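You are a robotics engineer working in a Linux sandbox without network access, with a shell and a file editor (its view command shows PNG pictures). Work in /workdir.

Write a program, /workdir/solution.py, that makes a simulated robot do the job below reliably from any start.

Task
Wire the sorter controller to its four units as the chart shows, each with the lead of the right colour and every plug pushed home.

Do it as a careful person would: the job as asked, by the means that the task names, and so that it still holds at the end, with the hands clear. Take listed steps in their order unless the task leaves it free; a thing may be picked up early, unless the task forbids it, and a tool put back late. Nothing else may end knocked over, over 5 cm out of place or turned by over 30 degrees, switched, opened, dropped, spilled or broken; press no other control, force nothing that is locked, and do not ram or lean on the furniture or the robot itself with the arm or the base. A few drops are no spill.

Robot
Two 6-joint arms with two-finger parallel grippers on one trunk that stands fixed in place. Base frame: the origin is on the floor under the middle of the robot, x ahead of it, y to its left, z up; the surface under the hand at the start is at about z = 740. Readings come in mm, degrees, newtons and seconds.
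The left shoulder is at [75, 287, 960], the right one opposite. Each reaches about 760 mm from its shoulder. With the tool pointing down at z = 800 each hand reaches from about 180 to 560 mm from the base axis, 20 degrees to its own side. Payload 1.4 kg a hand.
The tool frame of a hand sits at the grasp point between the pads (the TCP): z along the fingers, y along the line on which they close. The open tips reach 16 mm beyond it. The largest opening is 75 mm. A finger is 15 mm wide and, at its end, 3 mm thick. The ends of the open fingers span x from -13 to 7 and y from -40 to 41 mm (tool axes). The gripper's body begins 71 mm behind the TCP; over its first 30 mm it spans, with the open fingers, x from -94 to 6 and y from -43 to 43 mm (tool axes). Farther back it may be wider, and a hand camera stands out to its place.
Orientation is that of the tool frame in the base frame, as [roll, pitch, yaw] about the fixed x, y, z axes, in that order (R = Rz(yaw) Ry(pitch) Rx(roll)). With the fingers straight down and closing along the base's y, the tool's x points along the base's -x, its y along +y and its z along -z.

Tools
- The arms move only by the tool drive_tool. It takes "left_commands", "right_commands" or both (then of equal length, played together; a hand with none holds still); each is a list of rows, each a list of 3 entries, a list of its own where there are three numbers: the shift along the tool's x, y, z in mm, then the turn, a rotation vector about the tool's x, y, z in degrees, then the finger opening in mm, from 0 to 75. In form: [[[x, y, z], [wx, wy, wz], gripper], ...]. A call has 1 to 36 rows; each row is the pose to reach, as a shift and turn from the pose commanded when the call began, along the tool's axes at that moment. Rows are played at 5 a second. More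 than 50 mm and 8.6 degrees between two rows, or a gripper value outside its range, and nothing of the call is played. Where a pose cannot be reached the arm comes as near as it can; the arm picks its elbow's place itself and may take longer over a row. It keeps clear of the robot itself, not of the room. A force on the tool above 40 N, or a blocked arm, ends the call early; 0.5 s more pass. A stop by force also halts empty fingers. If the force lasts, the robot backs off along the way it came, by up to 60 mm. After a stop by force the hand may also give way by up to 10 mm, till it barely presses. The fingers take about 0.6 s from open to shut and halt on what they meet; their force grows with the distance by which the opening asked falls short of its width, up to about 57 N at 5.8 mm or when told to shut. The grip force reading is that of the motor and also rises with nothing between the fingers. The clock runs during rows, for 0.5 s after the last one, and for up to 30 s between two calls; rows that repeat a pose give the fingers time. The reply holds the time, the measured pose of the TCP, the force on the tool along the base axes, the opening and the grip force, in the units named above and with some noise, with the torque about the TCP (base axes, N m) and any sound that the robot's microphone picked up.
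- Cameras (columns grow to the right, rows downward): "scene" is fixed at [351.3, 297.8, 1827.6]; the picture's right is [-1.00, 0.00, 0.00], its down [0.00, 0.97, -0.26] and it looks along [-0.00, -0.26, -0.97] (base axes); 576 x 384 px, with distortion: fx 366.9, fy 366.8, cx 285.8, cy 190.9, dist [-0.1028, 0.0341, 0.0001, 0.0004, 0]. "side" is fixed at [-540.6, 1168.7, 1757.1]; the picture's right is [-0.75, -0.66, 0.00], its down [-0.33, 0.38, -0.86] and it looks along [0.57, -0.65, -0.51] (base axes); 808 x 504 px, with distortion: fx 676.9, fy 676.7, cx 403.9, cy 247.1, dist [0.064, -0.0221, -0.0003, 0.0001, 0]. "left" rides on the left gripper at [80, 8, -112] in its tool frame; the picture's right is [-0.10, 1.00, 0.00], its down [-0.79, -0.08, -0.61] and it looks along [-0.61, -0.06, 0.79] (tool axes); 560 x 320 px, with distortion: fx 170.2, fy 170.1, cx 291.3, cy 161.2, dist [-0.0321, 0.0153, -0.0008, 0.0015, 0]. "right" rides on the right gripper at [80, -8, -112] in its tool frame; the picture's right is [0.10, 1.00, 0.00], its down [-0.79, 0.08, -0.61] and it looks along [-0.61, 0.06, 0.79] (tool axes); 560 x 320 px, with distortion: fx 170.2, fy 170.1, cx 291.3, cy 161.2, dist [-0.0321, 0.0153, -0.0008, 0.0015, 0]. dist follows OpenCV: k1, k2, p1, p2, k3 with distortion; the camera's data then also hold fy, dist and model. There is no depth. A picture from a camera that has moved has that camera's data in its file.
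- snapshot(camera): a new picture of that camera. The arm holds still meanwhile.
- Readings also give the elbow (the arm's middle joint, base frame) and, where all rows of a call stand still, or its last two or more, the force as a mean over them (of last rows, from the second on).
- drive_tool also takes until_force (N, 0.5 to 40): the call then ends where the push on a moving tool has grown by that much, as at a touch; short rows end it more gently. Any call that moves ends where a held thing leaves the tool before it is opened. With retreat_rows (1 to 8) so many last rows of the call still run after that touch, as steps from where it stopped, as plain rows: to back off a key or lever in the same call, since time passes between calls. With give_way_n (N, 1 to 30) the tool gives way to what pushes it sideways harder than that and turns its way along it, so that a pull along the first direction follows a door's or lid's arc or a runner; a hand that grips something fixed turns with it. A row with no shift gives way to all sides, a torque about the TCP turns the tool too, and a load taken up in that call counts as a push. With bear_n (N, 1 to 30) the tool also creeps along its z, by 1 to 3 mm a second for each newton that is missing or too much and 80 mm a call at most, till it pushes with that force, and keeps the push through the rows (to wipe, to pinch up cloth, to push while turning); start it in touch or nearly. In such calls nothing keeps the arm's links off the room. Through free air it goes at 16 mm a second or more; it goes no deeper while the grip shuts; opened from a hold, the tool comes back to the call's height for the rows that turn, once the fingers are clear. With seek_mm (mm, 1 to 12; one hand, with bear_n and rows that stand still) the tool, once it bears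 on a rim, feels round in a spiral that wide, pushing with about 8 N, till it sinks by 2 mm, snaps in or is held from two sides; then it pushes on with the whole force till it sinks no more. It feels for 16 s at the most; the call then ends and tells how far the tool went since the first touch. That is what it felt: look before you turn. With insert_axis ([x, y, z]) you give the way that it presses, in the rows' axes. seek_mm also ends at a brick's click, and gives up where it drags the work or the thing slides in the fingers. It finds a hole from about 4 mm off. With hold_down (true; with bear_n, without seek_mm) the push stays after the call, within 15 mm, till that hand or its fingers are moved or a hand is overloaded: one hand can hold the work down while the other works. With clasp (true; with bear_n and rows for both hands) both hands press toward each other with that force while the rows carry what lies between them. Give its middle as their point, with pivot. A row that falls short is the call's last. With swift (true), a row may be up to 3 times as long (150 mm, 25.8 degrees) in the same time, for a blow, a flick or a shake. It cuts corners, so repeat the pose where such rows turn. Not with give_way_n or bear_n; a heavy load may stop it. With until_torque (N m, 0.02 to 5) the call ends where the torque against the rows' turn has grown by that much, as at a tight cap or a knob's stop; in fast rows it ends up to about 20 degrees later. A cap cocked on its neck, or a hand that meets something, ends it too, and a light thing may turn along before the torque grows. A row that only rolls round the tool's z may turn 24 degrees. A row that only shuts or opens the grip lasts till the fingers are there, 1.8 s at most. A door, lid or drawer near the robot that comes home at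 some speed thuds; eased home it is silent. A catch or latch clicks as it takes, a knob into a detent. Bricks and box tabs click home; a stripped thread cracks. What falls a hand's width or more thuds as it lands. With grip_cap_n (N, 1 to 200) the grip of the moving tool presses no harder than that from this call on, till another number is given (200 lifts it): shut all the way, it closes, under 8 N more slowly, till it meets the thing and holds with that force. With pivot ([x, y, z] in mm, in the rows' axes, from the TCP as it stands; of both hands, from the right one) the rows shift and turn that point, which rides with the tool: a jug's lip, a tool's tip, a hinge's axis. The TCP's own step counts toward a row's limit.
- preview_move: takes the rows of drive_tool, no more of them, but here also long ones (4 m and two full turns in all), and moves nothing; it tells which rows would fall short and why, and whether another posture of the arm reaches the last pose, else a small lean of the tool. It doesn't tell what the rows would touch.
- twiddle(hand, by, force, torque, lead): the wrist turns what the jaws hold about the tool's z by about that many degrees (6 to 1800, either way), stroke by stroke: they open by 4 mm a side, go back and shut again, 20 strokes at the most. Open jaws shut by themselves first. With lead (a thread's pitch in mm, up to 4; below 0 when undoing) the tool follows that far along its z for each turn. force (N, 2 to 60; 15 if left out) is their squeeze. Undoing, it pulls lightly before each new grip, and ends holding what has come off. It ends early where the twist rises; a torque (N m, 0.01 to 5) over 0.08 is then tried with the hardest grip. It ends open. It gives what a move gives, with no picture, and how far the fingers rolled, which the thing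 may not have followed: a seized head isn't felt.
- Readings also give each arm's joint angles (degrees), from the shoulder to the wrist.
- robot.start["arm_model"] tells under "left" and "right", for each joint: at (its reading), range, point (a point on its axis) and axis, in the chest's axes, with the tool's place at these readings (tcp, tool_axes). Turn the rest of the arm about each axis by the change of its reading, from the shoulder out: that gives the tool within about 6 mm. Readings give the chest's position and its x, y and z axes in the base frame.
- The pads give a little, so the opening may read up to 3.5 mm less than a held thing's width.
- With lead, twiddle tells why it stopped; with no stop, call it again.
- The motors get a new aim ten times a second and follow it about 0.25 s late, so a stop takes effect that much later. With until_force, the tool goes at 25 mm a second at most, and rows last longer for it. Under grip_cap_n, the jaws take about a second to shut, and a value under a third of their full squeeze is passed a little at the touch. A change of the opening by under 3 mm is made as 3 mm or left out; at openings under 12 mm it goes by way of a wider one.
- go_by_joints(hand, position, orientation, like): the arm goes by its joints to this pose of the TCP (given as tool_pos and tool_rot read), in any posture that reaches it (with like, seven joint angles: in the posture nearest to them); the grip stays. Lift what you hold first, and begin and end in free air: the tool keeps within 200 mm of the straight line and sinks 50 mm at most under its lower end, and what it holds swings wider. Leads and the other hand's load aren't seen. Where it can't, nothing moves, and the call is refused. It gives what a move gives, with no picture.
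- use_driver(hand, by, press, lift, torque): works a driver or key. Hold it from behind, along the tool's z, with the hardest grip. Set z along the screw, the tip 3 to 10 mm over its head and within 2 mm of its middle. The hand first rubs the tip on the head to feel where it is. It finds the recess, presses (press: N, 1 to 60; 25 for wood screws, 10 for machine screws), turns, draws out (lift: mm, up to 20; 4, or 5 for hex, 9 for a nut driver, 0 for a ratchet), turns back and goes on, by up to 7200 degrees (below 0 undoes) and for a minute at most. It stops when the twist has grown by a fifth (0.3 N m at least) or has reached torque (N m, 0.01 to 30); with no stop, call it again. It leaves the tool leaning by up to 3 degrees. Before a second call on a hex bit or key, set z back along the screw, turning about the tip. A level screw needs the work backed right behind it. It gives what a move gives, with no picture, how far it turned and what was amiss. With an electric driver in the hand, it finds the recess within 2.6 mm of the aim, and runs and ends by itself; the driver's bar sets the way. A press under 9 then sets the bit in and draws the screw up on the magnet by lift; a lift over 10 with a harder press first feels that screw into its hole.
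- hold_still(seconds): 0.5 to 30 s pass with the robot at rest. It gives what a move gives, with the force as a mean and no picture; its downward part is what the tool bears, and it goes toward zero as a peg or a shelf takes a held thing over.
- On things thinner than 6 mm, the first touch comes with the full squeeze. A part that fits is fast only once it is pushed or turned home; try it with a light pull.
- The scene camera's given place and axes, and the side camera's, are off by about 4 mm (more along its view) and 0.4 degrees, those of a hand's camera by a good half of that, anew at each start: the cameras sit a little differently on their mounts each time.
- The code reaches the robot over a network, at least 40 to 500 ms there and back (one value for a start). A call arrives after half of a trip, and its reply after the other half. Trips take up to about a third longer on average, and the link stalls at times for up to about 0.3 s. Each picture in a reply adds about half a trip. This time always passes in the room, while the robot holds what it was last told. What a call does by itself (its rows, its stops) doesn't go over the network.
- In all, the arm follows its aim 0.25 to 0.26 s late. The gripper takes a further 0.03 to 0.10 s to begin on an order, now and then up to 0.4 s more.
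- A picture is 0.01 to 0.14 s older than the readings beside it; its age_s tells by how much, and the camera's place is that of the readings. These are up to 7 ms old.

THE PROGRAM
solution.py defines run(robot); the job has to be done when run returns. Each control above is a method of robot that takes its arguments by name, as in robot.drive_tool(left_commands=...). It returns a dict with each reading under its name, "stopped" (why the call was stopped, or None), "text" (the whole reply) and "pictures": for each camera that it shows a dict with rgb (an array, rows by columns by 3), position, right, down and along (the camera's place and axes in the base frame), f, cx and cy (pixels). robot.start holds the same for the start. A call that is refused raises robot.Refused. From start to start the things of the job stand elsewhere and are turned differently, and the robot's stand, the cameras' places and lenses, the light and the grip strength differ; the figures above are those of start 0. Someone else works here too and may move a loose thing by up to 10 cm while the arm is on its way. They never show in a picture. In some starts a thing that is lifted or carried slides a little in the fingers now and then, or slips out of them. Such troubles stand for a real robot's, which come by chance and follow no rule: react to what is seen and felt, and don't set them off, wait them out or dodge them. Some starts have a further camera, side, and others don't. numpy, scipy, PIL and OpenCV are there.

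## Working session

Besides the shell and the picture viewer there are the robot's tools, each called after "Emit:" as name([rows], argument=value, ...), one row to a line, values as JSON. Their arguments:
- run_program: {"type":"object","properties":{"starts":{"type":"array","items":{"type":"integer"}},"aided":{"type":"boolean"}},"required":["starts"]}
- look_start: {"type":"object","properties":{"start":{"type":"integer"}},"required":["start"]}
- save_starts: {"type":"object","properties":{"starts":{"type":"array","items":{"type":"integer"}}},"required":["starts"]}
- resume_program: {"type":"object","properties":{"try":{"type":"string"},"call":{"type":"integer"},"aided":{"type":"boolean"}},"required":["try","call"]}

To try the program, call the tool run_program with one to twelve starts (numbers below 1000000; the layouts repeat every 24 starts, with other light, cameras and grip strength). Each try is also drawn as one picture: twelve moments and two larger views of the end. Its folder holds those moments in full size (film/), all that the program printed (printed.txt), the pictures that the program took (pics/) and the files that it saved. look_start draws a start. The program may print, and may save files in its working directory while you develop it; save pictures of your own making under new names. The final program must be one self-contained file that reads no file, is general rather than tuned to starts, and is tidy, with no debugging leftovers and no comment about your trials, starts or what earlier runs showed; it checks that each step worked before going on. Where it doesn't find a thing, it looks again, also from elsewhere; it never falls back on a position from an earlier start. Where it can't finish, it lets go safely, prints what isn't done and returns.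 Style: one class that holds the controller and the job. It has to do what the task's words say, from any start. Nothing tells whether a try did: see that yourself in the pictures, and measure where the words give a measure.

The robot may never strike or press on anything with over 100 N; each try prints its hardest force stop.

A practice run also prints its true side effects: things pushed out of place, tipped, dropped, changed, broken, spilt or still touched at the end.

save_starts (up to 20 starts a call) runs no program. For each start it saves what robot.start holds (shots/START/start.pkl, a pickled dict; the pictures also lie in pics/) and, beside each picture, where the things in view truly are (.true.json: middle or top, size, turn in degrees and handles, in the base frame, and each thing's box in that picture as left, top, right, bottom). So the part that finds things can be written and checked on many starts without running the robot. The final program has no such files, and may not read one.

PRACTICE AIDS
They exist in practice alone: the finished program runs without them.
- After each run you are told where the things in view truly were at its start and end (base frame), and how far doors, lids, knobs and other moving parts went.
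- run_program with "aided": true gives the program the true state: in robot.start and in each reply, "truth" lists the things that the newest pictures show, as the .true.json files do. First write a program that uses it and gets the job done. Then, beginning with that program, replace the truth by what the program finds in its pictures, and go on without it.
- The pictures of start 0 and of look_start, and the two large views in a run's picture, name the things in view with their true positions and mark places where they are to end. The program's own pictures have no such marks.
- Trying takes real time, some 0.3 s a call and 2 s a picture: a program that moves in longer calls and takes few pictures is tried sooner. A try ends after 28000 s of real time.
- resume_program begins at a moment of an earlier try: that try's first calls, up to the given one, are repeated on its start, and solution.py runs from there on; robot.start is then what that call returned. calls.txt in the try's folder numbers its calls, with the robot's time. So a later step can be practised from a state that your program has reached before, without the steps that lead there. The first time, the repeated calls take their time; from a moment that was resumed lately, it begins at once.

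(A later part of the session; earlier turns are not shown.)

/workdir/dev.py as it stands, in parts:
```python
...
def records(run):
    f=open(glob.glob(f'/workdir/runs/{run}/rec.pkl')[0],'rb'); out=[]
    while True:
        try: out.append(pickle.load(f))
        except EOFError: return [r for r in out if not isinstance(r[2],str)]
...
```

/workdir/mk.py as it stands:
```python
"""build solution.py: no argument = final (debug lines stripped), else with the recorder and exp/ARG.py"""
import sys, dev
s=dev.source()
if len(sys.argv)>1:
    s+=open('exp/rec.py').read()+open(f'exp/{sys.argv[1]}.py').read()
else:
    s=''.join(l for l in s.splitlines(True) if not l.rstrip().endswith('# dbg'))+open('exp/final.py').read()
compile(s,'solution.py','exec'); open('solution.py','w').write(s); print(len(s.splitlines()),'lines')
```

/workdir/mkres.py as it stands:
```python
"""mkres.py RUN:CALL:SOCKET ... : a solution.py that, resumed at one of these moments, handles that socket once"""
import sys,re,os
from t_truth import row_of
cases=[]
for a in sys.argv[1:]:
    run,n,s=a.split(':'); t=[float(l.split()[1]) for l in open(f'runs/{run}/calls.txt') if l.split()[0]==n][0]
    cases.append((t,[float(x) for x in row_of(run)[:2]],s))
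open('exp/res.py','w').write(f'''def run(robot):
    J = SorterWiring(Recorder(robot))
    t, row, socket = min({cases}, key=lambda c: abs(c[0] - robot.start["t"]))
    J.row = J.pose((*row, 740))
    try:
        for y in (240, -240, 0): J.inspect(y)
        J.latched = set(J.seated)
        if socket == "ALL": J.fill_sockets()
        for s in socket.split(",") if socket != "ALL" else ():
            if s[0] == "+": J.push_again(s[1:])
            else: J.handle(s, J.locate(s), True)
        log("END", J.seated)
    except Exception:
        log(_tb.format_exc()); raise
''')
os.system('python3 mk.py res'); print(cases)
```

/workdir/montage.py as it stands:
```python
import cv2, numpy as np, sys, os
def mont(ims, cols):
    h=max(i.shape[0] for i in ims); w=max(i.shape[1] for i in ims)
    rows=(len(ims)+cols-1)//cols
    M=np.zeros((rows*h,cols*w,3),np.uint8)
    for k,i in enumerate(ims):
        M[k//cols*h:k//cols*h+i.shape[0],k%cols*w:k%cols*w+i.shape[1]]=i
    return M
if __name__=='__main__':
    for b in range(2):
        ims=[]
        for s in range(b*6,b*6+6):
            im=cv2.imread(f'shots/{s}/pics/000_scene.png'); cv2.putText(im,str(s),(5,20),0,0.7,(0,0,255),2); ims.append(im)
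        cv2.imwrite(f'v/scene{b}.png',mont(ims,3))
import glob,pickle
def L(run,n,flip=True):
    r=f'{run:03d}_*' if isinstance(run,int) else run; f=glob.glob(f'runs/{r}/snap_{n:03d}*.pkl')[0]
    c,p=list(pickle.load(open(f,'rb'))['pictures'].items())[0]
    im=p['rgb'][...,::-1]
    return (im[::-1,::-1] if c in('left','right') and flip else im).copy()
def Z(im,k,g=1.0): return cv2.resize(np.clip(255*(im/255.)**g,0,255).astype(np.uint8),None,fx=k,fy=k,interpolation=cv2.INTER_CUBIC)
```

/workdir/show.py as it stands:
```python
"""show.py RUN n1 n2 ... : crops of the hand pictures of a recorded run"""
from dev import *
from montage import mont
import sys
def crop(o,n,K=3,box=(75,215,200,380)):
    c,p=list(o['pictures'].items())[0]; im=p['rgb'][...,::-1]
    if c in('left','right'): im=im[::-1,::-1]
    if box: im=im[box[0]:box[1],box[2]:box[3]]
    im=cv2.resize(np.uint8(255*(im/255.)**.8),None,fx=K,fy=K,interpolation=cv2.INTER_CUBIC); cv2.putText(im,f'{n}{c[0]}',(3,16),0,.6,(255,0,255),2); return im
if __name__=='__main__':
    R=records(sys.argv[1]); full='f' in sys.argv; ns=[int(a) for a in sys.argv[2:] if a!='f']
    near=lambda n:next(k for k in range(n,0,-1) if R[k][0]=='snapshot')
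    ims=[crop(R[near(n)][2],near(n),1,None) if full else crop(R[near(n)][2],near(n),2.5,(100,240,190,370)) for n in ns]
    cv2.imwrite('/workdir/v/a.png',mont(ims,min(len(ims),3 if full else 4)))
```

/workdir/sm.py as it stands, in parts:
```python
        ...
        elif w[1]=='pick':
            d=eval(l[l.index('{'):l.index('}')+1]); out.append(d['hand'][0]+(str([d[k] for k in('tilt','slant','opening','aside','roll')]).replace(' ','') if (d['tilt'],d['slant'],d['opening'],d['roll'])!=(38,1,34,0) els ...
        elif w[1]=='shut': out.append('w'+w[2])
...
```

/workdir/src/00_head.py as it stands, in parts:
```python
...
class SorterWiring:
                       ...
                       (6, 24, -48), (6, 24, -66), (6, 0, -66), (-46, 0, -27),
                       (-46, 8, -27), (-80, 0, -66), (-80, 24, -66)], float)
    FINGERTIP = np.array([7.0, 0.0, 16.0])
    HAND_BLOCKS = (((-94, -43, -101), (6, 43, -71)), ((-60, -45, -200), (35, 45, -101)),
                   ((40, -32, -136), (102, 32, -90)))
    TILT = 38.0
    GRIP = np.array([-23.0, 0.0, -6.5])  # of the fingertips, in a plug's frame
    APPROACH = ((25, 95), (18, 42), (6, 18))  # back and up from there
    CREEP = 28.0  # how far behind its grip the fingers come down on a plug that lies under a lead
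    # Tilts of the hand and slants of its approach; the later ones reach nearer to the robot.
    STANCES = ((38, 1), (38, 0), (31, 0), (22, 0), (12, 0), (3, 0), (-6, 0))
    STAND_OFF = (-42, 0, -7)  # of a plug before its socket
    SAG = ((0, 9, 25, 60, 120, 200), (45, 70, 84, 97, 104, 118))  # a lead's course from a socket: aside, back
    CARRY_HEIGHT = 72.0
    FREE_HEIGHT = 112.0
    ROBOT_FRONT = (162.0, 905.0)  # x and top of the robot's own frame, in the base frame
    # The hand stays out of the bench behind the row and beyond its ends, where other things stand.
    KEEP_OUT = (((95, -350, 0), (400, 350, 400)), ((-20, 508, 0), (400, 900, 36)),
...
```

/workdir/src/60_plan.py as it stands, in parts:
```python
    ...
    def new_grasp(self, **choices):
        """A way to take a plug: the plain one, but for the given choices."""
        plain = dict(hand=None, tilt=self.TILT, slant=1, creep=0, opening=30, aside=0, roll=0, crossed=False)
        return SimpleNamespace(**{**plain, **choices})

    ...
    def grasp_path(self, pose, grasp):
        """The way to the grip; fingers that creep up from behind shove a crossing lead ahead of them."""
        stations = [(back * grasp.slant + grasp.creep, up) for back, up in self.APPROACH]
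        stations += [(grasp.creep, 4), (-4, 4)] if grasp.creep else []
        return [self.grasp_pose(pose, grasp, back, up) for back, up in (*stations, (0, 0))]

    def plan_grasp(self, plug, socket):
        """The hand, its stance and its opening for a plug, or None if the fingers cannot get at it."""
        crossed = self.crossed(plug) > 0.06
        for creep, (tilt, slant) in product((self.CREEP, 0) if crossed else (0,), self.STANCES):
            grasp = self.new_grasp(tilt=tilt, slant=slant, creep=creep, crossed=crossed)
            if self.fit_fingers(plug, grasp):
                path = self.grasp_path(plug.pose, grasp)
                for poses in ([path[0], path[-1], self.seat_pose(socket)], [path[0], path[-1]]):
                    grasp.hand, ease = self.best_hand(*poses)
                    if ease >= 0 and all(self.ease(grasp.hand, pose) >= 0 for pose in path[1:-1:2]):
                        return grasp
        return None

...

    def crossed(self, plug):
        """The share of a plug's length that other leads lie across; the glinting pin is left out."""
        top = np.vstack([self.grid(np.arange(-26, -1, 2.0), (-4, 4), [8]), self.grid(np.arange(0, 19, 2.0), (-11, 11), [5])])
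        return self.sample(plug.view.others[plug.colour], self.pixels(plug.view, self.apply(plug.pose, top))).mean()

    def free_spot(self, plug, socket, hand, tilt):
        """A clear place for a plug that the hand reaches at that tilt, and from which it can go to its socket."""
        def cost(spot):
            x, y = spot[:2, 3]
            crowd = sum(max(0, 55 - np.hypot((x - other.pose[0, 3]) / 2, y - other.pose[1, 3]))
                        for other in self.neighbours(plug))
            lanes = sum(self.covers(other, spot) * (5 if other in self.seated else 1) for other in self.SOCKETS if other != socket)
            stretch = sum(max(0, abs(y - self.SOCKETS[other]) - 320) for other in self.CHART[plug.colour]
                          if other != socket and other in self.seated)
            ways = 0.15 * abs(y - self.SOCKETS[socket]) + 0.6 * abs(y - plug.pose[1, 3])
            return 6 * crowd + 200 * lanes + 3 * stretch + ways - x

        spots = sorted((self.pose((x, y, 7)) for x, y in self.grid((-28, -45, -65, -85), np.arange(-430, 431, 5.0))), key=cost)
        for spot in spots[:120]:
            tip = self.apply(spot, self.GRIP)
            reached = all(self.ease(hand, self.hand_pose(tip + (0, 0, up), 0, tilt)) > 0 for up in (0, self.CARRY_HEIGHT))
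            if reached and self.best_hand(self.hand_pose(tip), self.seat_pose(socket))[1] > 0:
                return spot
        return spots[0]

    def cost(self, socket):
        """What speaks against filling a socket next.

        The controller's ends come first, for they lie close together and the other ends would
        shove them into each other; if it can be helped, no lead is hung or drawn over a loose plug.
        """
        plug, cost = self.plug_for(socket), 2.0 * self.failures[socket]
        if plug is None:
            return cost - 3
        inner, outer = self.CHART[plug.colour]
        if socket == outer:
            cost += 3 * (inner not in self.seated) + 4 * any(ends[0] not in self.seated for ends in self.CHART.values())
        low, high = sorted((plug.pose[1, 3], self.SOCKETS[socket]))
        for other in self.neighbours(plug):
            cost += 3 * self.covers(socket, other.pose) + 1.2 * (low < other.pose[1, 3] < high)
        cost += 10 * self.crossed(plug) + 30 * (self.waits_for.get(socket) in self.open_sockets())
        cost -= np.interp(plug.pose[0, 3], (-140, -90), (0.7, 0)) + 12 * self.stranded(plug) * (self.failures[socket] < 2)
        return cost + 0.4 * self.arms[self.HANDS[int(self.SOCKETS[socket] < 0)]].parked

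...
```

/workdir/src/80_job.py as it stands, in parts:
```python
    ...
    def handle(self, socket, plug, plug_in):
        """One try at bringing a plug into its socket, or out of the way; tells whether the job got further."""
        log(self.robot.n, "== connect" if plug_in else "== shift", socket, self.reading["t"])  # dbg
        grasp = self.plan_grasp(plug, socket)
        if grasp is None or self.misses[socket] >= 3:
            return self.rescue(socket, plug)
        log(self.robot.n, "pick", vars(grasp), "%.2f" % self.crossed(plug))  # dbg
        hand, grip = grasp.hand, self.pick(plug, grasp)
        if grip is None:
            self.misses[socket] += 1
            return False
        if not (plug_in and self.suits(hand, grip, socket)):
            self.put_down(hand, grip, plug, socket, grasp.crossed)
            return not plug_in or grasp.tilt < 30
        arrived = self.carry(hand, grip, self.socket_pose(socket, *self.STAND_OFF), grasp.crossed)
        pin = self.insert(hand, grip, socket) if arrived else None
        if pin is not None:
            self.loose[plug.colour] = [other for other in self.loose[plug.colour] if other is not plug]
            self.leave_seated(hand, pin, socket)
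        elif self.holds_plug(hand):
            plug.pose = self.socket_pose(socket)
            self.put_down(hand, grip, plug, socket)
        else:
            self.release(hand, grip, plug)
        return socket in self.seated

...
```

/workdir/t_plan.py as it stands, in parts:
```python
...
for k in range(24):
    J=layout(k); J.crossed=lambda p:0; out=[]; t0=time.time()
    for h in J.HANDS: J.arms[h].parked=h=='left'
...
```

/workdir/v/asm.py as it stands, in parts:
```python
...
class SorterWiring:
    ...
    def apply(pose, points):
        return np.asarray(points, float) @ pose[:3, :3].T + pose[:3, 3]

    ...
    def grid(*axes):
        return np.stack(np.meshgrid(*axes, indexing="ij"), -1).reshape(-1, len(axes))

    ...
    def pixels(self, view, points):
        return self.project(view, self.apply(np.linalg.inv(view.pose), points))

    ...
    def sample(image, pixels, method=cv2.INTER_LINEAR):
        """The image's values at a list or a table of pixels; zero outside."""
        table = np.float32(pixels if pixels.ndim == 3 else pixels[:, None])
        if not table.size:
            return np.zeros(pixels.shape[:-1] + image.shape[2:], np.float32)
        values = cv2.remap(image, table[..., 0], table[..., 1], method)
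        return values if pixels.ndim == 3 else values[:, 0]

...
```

Emit:
resume_program(try="018_start21", call=63, aided=true)

```text
start 21: the program ran to its end; ended at 174 s after 22 calls; force stops 0; side effects: none; picture: runs/020_start21/film.png
truly, at the start (base frame, mm): yellow lead middle [402.0, 199.0, 743.0]; yellow plug middle [526.0, 373.0, 747.0], turned -101.0 degrees; yellow plug middle [453.0, -10.0, 747.0], turned -101.0 degrees; red lead middle [423.0, 202.0, 743.0]; red plug middle [525.0, 323.0, 747.0], turned -107.0 degrees; red plug middle [442.0, 45.0, 747.0], turned -107.0 degrees; white lead middle [338.0, -317.0, 742.0]; white plug middle [380.0, -107.0, 747.0], turned -77.0 degrees; white plug middle [466.0, -488.0, 747.0], turned -77.0 degrees; blue lead middle [444.0, -326.0, 743.0]; blue plug middle [477.0, -171.0, 747.0], turned -78.0 degrees; blue plug middle [537.0, -455.0, 747.0], turned -78.0 degrees; hand wheel middle [418.0, 735.0, 748.0], turned -90.0 degrees; scrap tray middle [608.0, 530.0, 755.0], turned -90.0 degrees
truly, at the end (base frame, mm): yellow lead middle [447.0, 174.0, 750.0]; yellow plug middle [526.0, 372.0, 747.0], turned -90.0 degrees; yellow plug middle [525.0, -20.0, 778.0], turned -90.0 degrees; red lead middle [435.0, 194.0, 743.0]; red plug middle [525.0, 322.0, 747.0], turned -102.0 degrees; red plug middle [469.0, 38.0, 747.0], turned -103.0 degrees; white lead middle [338.0, -317.0, 742.0]; white plug middle [380.0, -107.0, 747.0], turned -77.0 degrees; white plug middle [466.0, -488.0, 747.0], turned -77.0 degrees; blue lead middle [441.0, -212.0, 752.0]; blue plug middle [525.0, -71.0, 778.0], turned -90.0 degrees; blue plug middle [479.0, -366.0, 747.0], turned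 -100.0 degrees; hand wheel middle [418.0, 735.0, 748.0], turned -90.0 degrees; scrap tray middle [608.0, 530.0, 755.0], turned -90.0 degrees; wiring chart middle [776.0, -135.0, 873.0], turned -87.0 degrees; gearbox base middle [533.0, 815.0, 777.0], turned -90.0 degrees
```

Emit:
resume_program(try="018_start10", call=86, aided=true)

```text
start 10: the program ran to its end; ended at 187 s after 15 calls; force stops 0; side effects: none; picture: runs/021_start10/film.png
truly, at the start (base frame, mm): yellow lead middle [331.0, 230.0, 744.0]; yellow plug middle [404.0, 431.0, 747.0], turned -85.0 degrees; yellow plug middle [435.0, 43.0, 747.0], turned -87.0 degrees; red lead middle [330.0, 236.0, 744.0]; red plug middle [407.0, 376.0, 747.0], turned -94.0 degrees; red plug middle [376.0, 84.0, 748.0], turned -97.0 degrees; white lead middle [399.0, -204.0, 743.0]; white plug middle [450.0, 4.0, 747.0], turned -80.0 degrees; white plug middle [520.0, -380.0, 747.0], turned -80.0 degrees; blue lead middle [369.0, -274.0, 744.0]; blue plug middle [436.0, -131.0, 747.0], turned -92.0 degrees; blue plug middle [431.0, -420.0, 747.0], turned -91.0 degrees
truly, at the end (base frame, mm): yellow lead middle [357.0, 219.0, 749.0]; yellow plug middle [404.0, 430.0, 747.0], turned -78.0 degrees; yellow plug middle [476.0, 30.0, 778.0], turned -90.0 degrees; red lead middle [352.0, 225.0, 745.0]; red plug middle [406.0, 374.0, 747.0], turned -85.0 degrees; red plug middle [420.0, 73.0, 750.0], turned -98.0 degrees; white lead middle [403.0, -118.0, 749.0]; white plug middle [473.0, 80.0, 777.0], turned -90.0 degrees; white plug middle [494.0, -336.0, 747.0], turned -109.0 degrees; blue lead middle [381.0, -159.0, 752.0]; blue plug middle [475.0, -20.0, 778.0],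 turned -90.0 degrees; blue plug middle [395.0, -323.0, 747.0], turned -114.0 degrees; bearing ball middle [397.0, -613.0, 761.0], turned -90.0 degrees; sorting cup middle [493.0, -535.0, 762.0], turned -90.0 degrees; bearing ball middle [439.0, -613.0, 761.0], turned -90.0 degrees; bearing ball middle [397.0, -655.0, 761.0], turned -90.0 degrees
```

```bash
cd /workdir && cut -c1-170 runs/020_start21/log.txt | tail -9; cut -c1-170 runs/021_start10/log.txt | tail -7; cat > show2.py <<'E'
"""show2.py RUN:n,n,n ... : crops of the hand pictures of several runs"""
from show import *
ims=[]
for a in sys.argv[1:]:
    run,ns=a.split(':'); R=records(run)
    for n in ns.split(','):
        k=next(k for k in range(int(n),0,-1) if R[k][0]=='snapshot'); ims.append(crop(R[k][2],k,2.2,(100,240,190,370)))
cv2.imwrite('/workdir/v/a.png',mont(ims,4))
E
python3 show2.py 019_start23:18,20,24,28 020_start21:15,17,19,21 021_start10:9,11,13,15
```

```text
8    seat C 0.5 0.88 1.00 row 0.84
10 view right [-167.7 88.8 109.6] 0.92 w*2.0(-142,-60,14,0) y2.0(0,419,8,0) b2.0(-47,-322,-11,0) r*1.8(-81,87,-15,0) r2.1(0,366,-12,0)
10 == connect D 148.5
10 pick {'hand': 'right', 'tilt': 38, 'slant': 1, 'creep': 28.0, 'opening': 34, 'aside': 0, 'roll': 0, 'crossed': np.True_} 0.20
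13    follow 0.94 [-81.5 87.4 7.0][-15.8 -1.2 0.2]0.86 [-80.6 86.7 6.6][-18.5 -0.7 -0.5]0.80 1.89
15    follow 0.85 [-81.2 87.5 6.8][-17.8 -1.2 0.3]0.98 [-79.8 87.2 6.4][-17.0 -0.8 -0.3]0.97 1.96
19    miss [1.0 1.2 1.2] [0.9, 1.1, 0.7]
20    shut 3.3 23.2
END {'B': np.float64(0.2859430182292903), 'C': np.float64(0.47089093036171)}
8    seat B -0.4 0.79 1.00 row 0.77
8    seat C 0.1 0.78 1.00 row 0.77
10 view right [-137.3 68.0 107.3] 0.87 w1.7(18,-343,-19,0) y*1.4(-71,431,17,0) r*2.0(-45,65,-13,0) r*1.8(-67,373,7,0)
10 == connect D 176.1
10 pick {'hand': 'left', 'tilt': 38, 'slant': 1, 'creep': 28.0, 'opening': 34, 'aside': 0, 'roll': -12, 'crossed': np.True_} 0.46
15    follow 0.89 [-46.4 65.1 6.8][-9.2 -1.3 -0.7]0.60 [-48.9 65.1 7.1][-11.2 -1.3 -0.2]0.69 1.80
END {'A': np.float64(0.18646145436239506), 'B': np.float64(-0.4402740537751335), 'C': np.float64(0.11405357259301566)}
```

View /workdir/v/a.png

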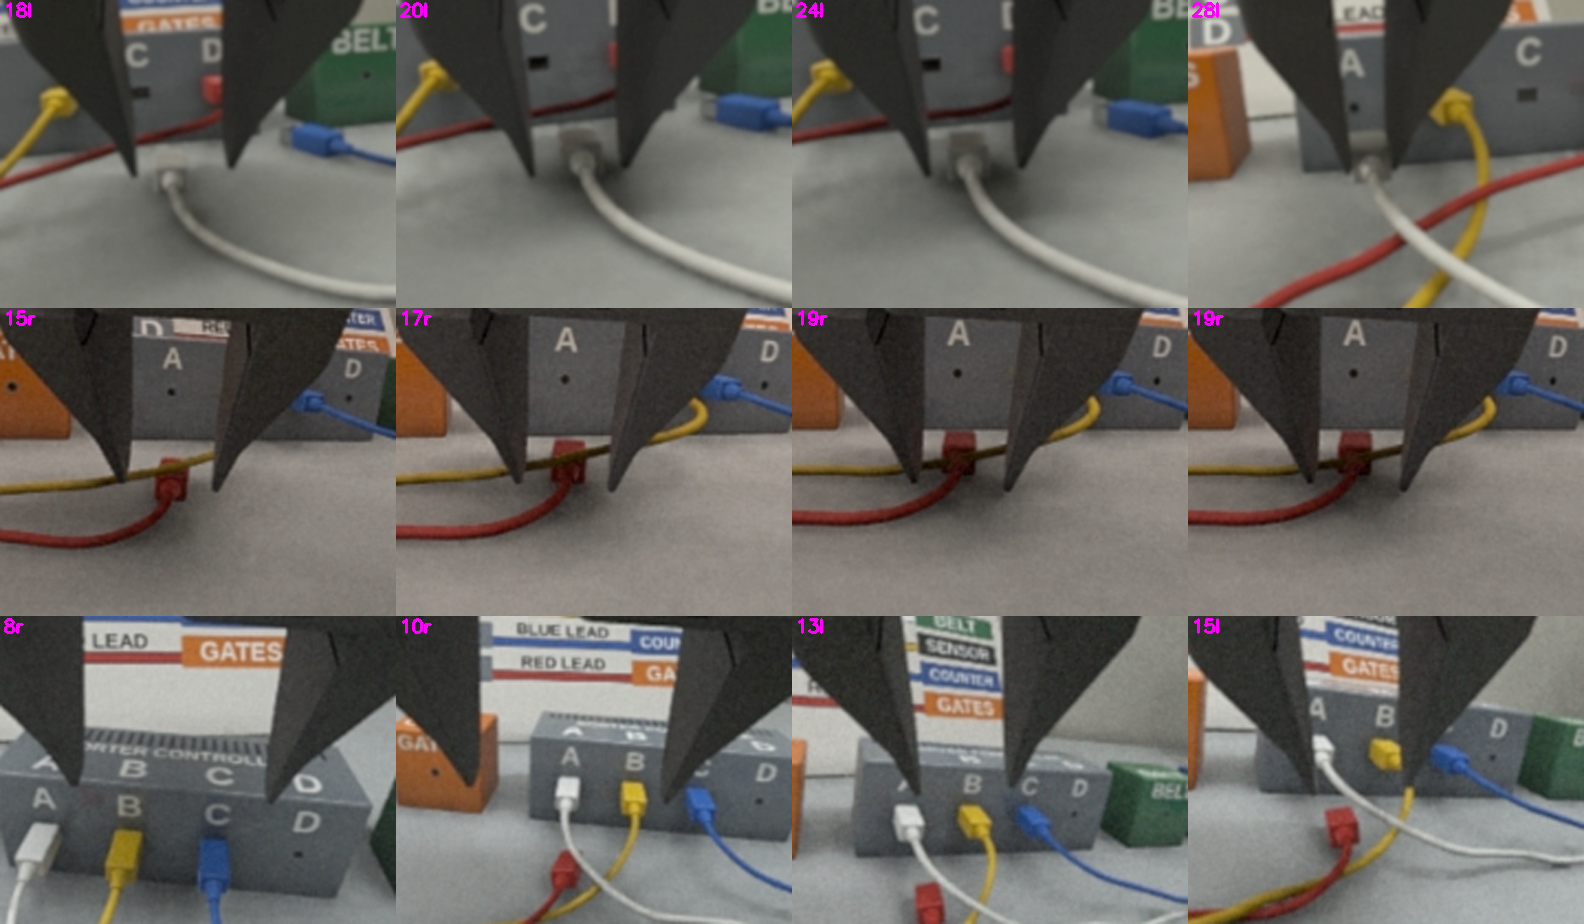

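```bash
cd /workdir && cat > ed.py <<'E'
def sub(f,a,b,n=1):
    s=open('/workdir/src/'+f).read(); assert s.count(a)==n,(f,a,s.count(a)); open('/workdir/src/'+f,'w').write(s.replace(a,b))
def cut(f,start,end,new):
    s=open('/workdir/src/'+f).read(); a=s.index(start); b=s.index(end,a); open('/workdir/src/'+f,'w').write(s[:a]+new+s[b:])
E
python3 - <<'E'
from ed import *
sub('00_head.py','''    CREEP = 28.0  # how far behind its grip the fingers come down on a plug that lies under a lead
''','''    CREEP = 27.0  # how far from its grip the fingers come down on a plug that lies under a lead
''')
cut('60_plan.py','    def crossed(self','    def free_spot','''    def crossing(self, plug):
        """The share of a plug that other leads lie across, and where along it; the glinting pin is left out."""
        top = np.vstack([self.grid(np.arange(-32, -1, 2.0), (-4, 4), [8]), self.grid(np.arange(0, 19, 2.0), (-11, 11), [5])])
        shown = self.sample(plug.view.others[plug.colour], self.pixels(plug.view, self.apply(plug.pose, top)))
        return shown.mean(), np.average(top[:, 0], weights=shown + 1e-6)

''')
sub('60_plan.py','10 * self.crossed(plug)','10 * self.crossing(plug)[0]')
sub('80_job.py','''"%.2f" % self.crossed(plug))''','''"%.0f %.2f" % self.crossing(plug)[::-1])''')
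sub('60_plan.py','''        crossed = self.crossed(plug) > 0.06
        for creep, (tilt, slant) in product((self.CREEP, 0) if crossed else (0,), self.STANCES):
            grasp = self.new_grasp(tilt=tilt, slant=slant, creep=creep, crossed=crossed)
''','''        share, place = self.crossing(plug)
        creeps = (np.copysign(self.CREEP, place + 17), 0) if share > 0.06 else (0,)
        for creep, (tilt, slant) in product(creeps, self.STANCES):
            grasp = self.new_grasp(tilt=tilt, slant=slant, creep=float(creep), crossed=bool(creeps[0] > 0))
''')
sub('60_plan.py','''fingers that creep up from behind shove a crossing lead ahead of them."""''','''fingers that creep up to it along the bench shove a crossing lead off it."""''')
sub('60_plan.py','[(grasp.creep, 4), (-4, 4)]','[(grasp.creep, 4), (-4 * np.sign(grasp.creep), 4)]')
E
sed -i 's/J.crossed=lambda p:0/J.crossing=lambda p:(0,0)/' t_plan.py; sed -i "s/('c' if d.get('creep') else '')/('' if not d.get('creep') else 'c' if d['creep']>0 else 'b')/" sm.py
python3 mkres.py 018_start21:63:D 018_start18:207:C 018_start8:105:B 018_start18:57:B
```

```text
1575 lines
[(127.2, [533.0, -45.4], 'D'), (326.3, [483.0, -45.4], 'C'), (186.7, [483.0, 54.6], 'B'), (85.0, [483.0, -45.4], 'B')]
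```

Emit:
resume_program(try="018_start21", call=63)

```text
start 21: the program ran to its end; ended at 206 s after 39 calls; force stops 0; side effects: none; picture: runs/022_start21/film.png
truly, at the start (base frame, mm): yellow lead middle [402.0, 199.0, 743.0]; yellow plug middle [526.0, 373.0, 747.0], turned -101.0 degrees; yellow plug middle [453.0, -10.0, 747.0], turned -101.0 degrees; red lead middle [423.0, 202.0, 743.0]; red plug middle [525.0, 323.0, 747.0], turned -107.0 degrees; red plug middle [442.0, 45.0, 747.0], turned -107.0 degrees; white lead middle [338.0, -317.0, 742.0]; white plug middle [380.0, -107.0, 747.0], turned -77.0 degrees; white plug middle [466.0, -488.0, 747.0], turned -77.0 degrees; blue lead middle [444.0, -326.0, 743.0]; blue plug middle [477.0, -171.0, 747.0], turned -78.0 degrees; blue plug middle [537.0, -455.0, 747.0], turned -78.0 degrees; hand wheel middle [418.0, 735.0, 748.0], turned -90.0 degrees; scrap tray middle [608.0, 530.0, 755.0], turned -90.0 degrees
truly, at the end (base frame, mm): yellow lead middle [384.0, 132.0, 749.0]; yellow plug middle [468.0, 268.0, 747.0], turned -118.0 degrees; yellow plug middle [525.0, -21.0, 778.0], turned -90.0 degrees; red lead middle [429.0, 18.0, 759.0]; red plug middle [457.0, 173.0, 747.0], turned -77.0 degrees; red plug middle [523.0, -120.0, 778.0], turned -90.0 degrees; white lead middle [338.0, -317.0, 742.0]; white plug middle [380.0, -107.0, 747.0], turned -77.0 degrees; white plug middle [466.0, -488.0, 747.0], turned -77.0 degrees; blue lead middle [441.0, -212.0, 752.0]; blue plug middle [525.0, -71.0, 778.0], turned -90.0 degrees; blue plug middle [479.0, -366.0, 747.0], turned -100.0 degrees; wiring chart middle [776.0, -135.0, 873.0], turned -87.0 degrees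; hand wheel middle [418.0, 735.0, 748.0], turned -90.0 degrees; scrap tray middle [608.0, 530.0, 755.0], turned -90.0 degrees; sorting cup middle [543.0, -585.0, 762.0], turned -90.0 degrees
```

Emit:
resume_program(try="018_start18", call=207)

```text
start 18: the program ran to its end; ended at 368 s after 27 calls; force stops 0; side effects: none; picture: runs/023_start18/film.png
truly, at the start (base frame, mm): yellow lead middle [330.0, 200.0, 743.0]; yellow plug middle [456.0, 373.0, 747.0], turned -102.0 degrees; yellow plug middle [378.0, -9.0, 747.0], turned -102.0 degrees; red lead middle [370.0, 182.0, 743.0]; red plug middle [435.0, 327.0, 747.0], turned -91.0 degrees; red plug middle [431.0, 37.0, 747.0], turned -91.0 degrees; white lead middle [424.0, -271.0, 745.0]; white plug middle [446.0, -47.0, 747.0], turned -73.0 degrees; white plug middle [562.0, -419.0, 747.0], turned -73.0 degrees; blue lead middle [367.0, -303.0, 743.0]; blue plug middle [370.0, -145.0, 747.0], turned -67.0 degrees; blue plug middle [483.0, -412.0, 747.0], turned -67.0 degrees; scrap tray middle [558.0, 530.0, 755.0], turned -90.0 degrees; hand wheel middle [368.0, 735.0, 748.0], turned -90.0 degrees; wiring chart middle [695.0, -36.0, 873.0], turned -85.0 degrees
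truly, at the end (base frame, mm): yellow lead middle [349.0, 114.0, 755.0]; yellow plug middle [476.0, 245.0, 778.0], turned -90.0 degrees; yellow plug middle [475.0, -20.0, 778.0], turned -90.0 degrees; red lead middle [409.0, 10.0, 767.0]; red plug middle [473.0, 140.0, 777.0], turned -91.0 degrees; red plug middle [473.0, -121.0, 778.0], turned -86.0 degrees; white lead middle [356.0, -167.0, 752.0]; white plug middle [472.0, 29.0, 778.0], turned -88.0 degrees; white plug middle [357.0, -389.0, 747.0], turned -129.0 degrees; blue lead middle [369.0, -208.0, 743.0]; blue plug middle [438.0, -78.0, 747.0], turned -104.0 degrees; blue plug middle [429.0, -357.0, 747.0], turned -95.0 degrees; wiring chart middle [695.0, -36.0, 873.0], turned -85.0 degrees; scrap tray middle [558.0, 530.0, 755.0], turned -90.0 degrees; hand wheel middle [368.0, 735.0, 748.0], turned -90.0 degrees; gearbox base middle [483.0, 815.0, 777.0], turned -90.0 degrees
```

Emit:
resume_program(try="018_start8", call=105)

```text
start 8: the program ran to its end; ended at 272 s after 47 calls; force stops 0; side effects: none; picture: runs/024_start8/film.png
truly, at the start (base frame, mm): yellow lead middle [281.0, 267.0, 743.0]; yellow plug middle [377.0, 459.0, 747.0], turned -92.0 degrees; yellow plug middle [363.0, 69.0, 747.0], turned -92.0 degrees; red lead middle [443.0, 324.0, 743.0]; red plug middle [546.0, 444.0, 747.0], turned -107.0 degrees; red plug middle [459.0, 167.0, 747.0], turned -107.0 degrees; white lead middle [366.0, -167.0, 743.0]; white plug middle [456.0, 27.0, 747.0], turned -91.0 degrees; white plug middle [450.0, -363.0, 747.0], turned -91.0 degrees; blue lead middle [346.0, -54.0, 748.0]; blue plug middle [435.0, 77.0, 747.0], turned -102.0 degrees; blue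 plug middle [376.0, -207.0, 747.0], turned -102.0 degrees
truly, at the end (base frame, mm): yellow lead middle [337.0, 261.0, 752.0]; yellow plug middle [378.0, 459.0, 747.0], turned -86.0 degrees; yellow plug middle [475.0, 80.0, 778.0], turned -90.0 degrees; red lead middle [354.0, 105.0, 756.0]; red plug middle [348.0, 250.0, 747.0], turned -75.0 degrees; red plug middle [473.0, -20.0, 778.0], turned -90.0 degrees; white lead middle [360.0, -62.0, 753.0]; white plug middle [472.0, 129.0, 779.0], turned -89.0 degrees; white plug middle [421.0, -251.0, 747.0], turned -86.0 degrees; blue lead middle [352.0, -94.0, 753.0]; blue plug middle [475.0, 30.0, 777.0], turned -90.0 degrees; blue plug middle [361.0, -225.0, 747.0], turned -91.0 degrees; bearing ball middle [397.0, -563.0, 761.0], turned -90.0 degrees; bearing ball middle [439.0, -563.0, 761.0], turned -90.0 degrees; bearing ball middle [397.0, -605.0, 761.0], turned -90.0 degrees; sorting cup middle [493.0, -485.0, 762.0], turned -90.0 degrees
```

```bash
cd /workdir && for r in 022_start21 023_start18 024_start8; do echo "# $r"; sed -n '/==/,$p' runs/$r/log.txt | grep -v 'suits\|trim' | cut -c1-150; done
```

```text
# 022_start21
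10 == connect D 148.5
10 pick {'hand': 'right', 'tilt': 38, 'slant': 1, 'creep': -27.0, 'opening': 34, 'aside': 0, 'roll': 0, 'crossed': False} -23 0.21
13    follow 0.91 [-81.1 87.1 6.8][-17.6 -0.3 0.3]0.78 [-81.7 87.1 7.0][-16.7 -1.0 -0.9]0.80 2.04
15    follow 0.88 [-81.0 87.4 6.7][-17.7 -0.5 -0.1]0.80 [-80.7 87.2 6.5][-17.9 -0.5 -1.2]0.83 1.94
19    miss [4.2 -2.1 1.6] [2.2, 2.4, -1.5]
21    miss [3.6 -0.7 1.3] [1.3, 0.7, 0.6]
23    miss [3.3 -1.6 1.2] [1.2, -0.1, -1.0]
24    shut 15.0 56.9
25    grip [-0.1 0.5 0.0] [-0.3 -0.8 0.0] 0.71 tip [-19.9 -0.2 -5.6] row 0.86
27    grip [0.3 -0.1 -0.5] [0.2 0.4 -0.1] 0.67 tip [-20.3 0.6 -5.0] row 0.80
31    feel 0 [-1.0 -1.3 -1.0] [1.9 7.7 4.1]
32    feel 2.5 [1.9 7.7 4.1] [3.3 -8.2 4.7]
33    feel -2.5 [3.3 -8.2 4.7] [3.5 2.7 -0.3]
34    heard snap
34    push 22 0 [11.9 -0.4 -0.2] {'snap'}
39    seat C 0.6 0.92 1.00 row 0.86
39    seat D 0.5 0.95 1.00 row 0.86
END {'B': np.float64(-0.38005657055696485), 'C': np.float64(0.5987843230685017), 'D': np.float64(0.4661854235180145)}
# 023_start18
10 == connect C 346.0
10 pick {'hand': 'right', 'tilt': 38, 'slant': 1, 'creep': 27.0, 'opening': 34, 'aside': 0, 'roll': 0, 'crossed': True} -2 0.37
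13    follow 0.88 [-49.6 -34.3 7.1][-6.4 1.1 0.1]0.95 [-49.1 -34.4 7.2][-6.4 1.8 0.2]0.94 1.75
15    follow 0.77 [-50.6 -34.0 6.9][-6.2 -0.0 0.1]0.85 [-50.7 -33.9 7.0][-6.0 0.0 0.3]0.83 1.71
19    miss [-2.9 6.8 5.4] [-6.2, 0.4, 9.8]
21    miss [-3.0 6.8 5.3] [-5.0, 0.8, 10.0]
23    miss [-3.1 6.8 5.4] [-5.3, 0.7, 10.5]
25    shut 2.6 53.0
END {'SENSOR': np.float64(-0.6826041156760781), 'GATES': np.float64(0.6774011725093415), 'A': np.float64(0.3464557155267869), 'B': np.float64(0.134236
# 024_start8
15 == connect B 211.2
15 pick {'hand': 'right', 'tilt': 31, 'slant': 0, 'creep': 27.0, 'opening': 34, 'aside': 0, 'roll': 0, 'crossed': True} 10 0.29
20    follow 0.89 [-109.8 13.4 7.0][-3.8 1.2 -0.3]0.88 [-109.4 13.3 6.8][-4.1 1.6 -0.1]0.86 2.27
22    follow 0.97 [-109.3 14.4 7.0][-1.9 1.7 -0.4]0.66 [-106.5 14.5 7.2][-1.6 -0.0 -0.2]0.64 2.05
26    miss [-1.2 0.2 3.9] [0.7, -1.1, 1.5]
28    miss [-0.5 -0.1 3.6] [0.6, -0.1, 1.6]
30    miss [-1.1 -0.1 2.5] [0.5, 0.9, 0.1]
31    shut 15.1 53.3
32    grip [0.3 -0.0 1.0] [0.2 1.3 -0.0] 0.72 tip [-24.5 -1.0 -4.6] row 0.91
34    grip [-0.1 0.0 0.9] [-0.1 -1.1 -0.0] 0.69 tip [-24.4 -0.1 -6.0] row 0.85
38    feel 0 [0.4 2.3 2.5] [2.3 9.3 6.0]
39    feel 2.5 [2.3 9.3 6.0] [3.6 -4.5 6.2]
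40    feel -2.5 [3.6 -4.5 6.2] [3.2 3.0 0.9]
41    heard snap
41    push 22 0 [14.3 1.7 1.5] {'snap'}
47    seat A 0.0 0.89 1.00 row 0.81
47    seat B -0.1 0.85 1.00 row 0.81
47    seat C 0.3 0.85 1.00 row 0.81
47    seat D -0.6 0.93 1.00 row 0.81
END {'A': np.float64(0.025569923535483458), 'C': np.float64(0.3224617369724408), 'D': np.float64(-0.5798366414338593), 'B': np.float64(-0.145005167249
```

```bash
cd /workdir && python3 show2.py 022_start21:15,17,23,27 023_start18:10,15,17,23 024_start8:15,22,30,34
```

```text
(no output)
```

View /workdir/v/a.png

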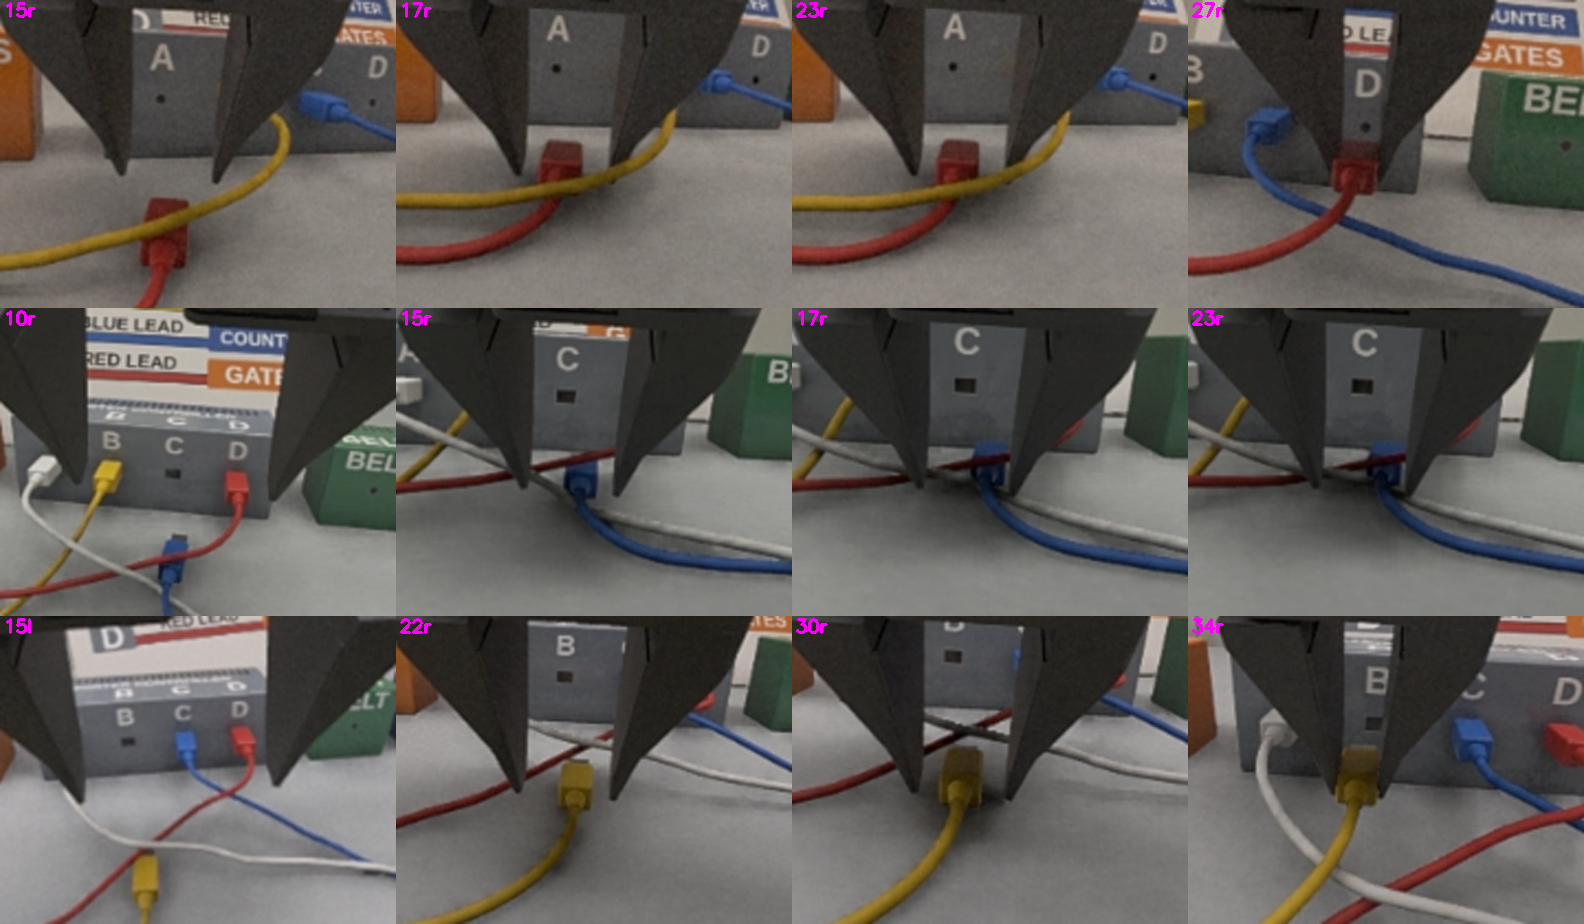

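```bash
cd /workdir && python3 - <<'E'
from ed import *
sub('60_plan.py','''        creeps = (np.copysign(self.CREEP, place + 17), 0) if share > 0.06 else (0,)
        for creep, (tilt, slant) in product(creeps, self.STANCES):
            grasp = self.new_grasp(tilt=tilt, slant=slant, creep=float(creep), crossed=bool(creeps[0] > 0))
''','''        way = int(share > 0.06) * (1 if place > -17 else -1) * (-1) ** self.misses[socket]
        for creep, (tilt, slant) in product((way * self.CREEP, 0) if way else (0,), self.STANCES):
            grasp = self.new_grasp(tilt=tilt, slant=slant, creep=creep, crossed=way > 0)
''')
E
python3 mk.py job; rm -rf src_019; cp -r src src_019
```

```text
1567 lines
```

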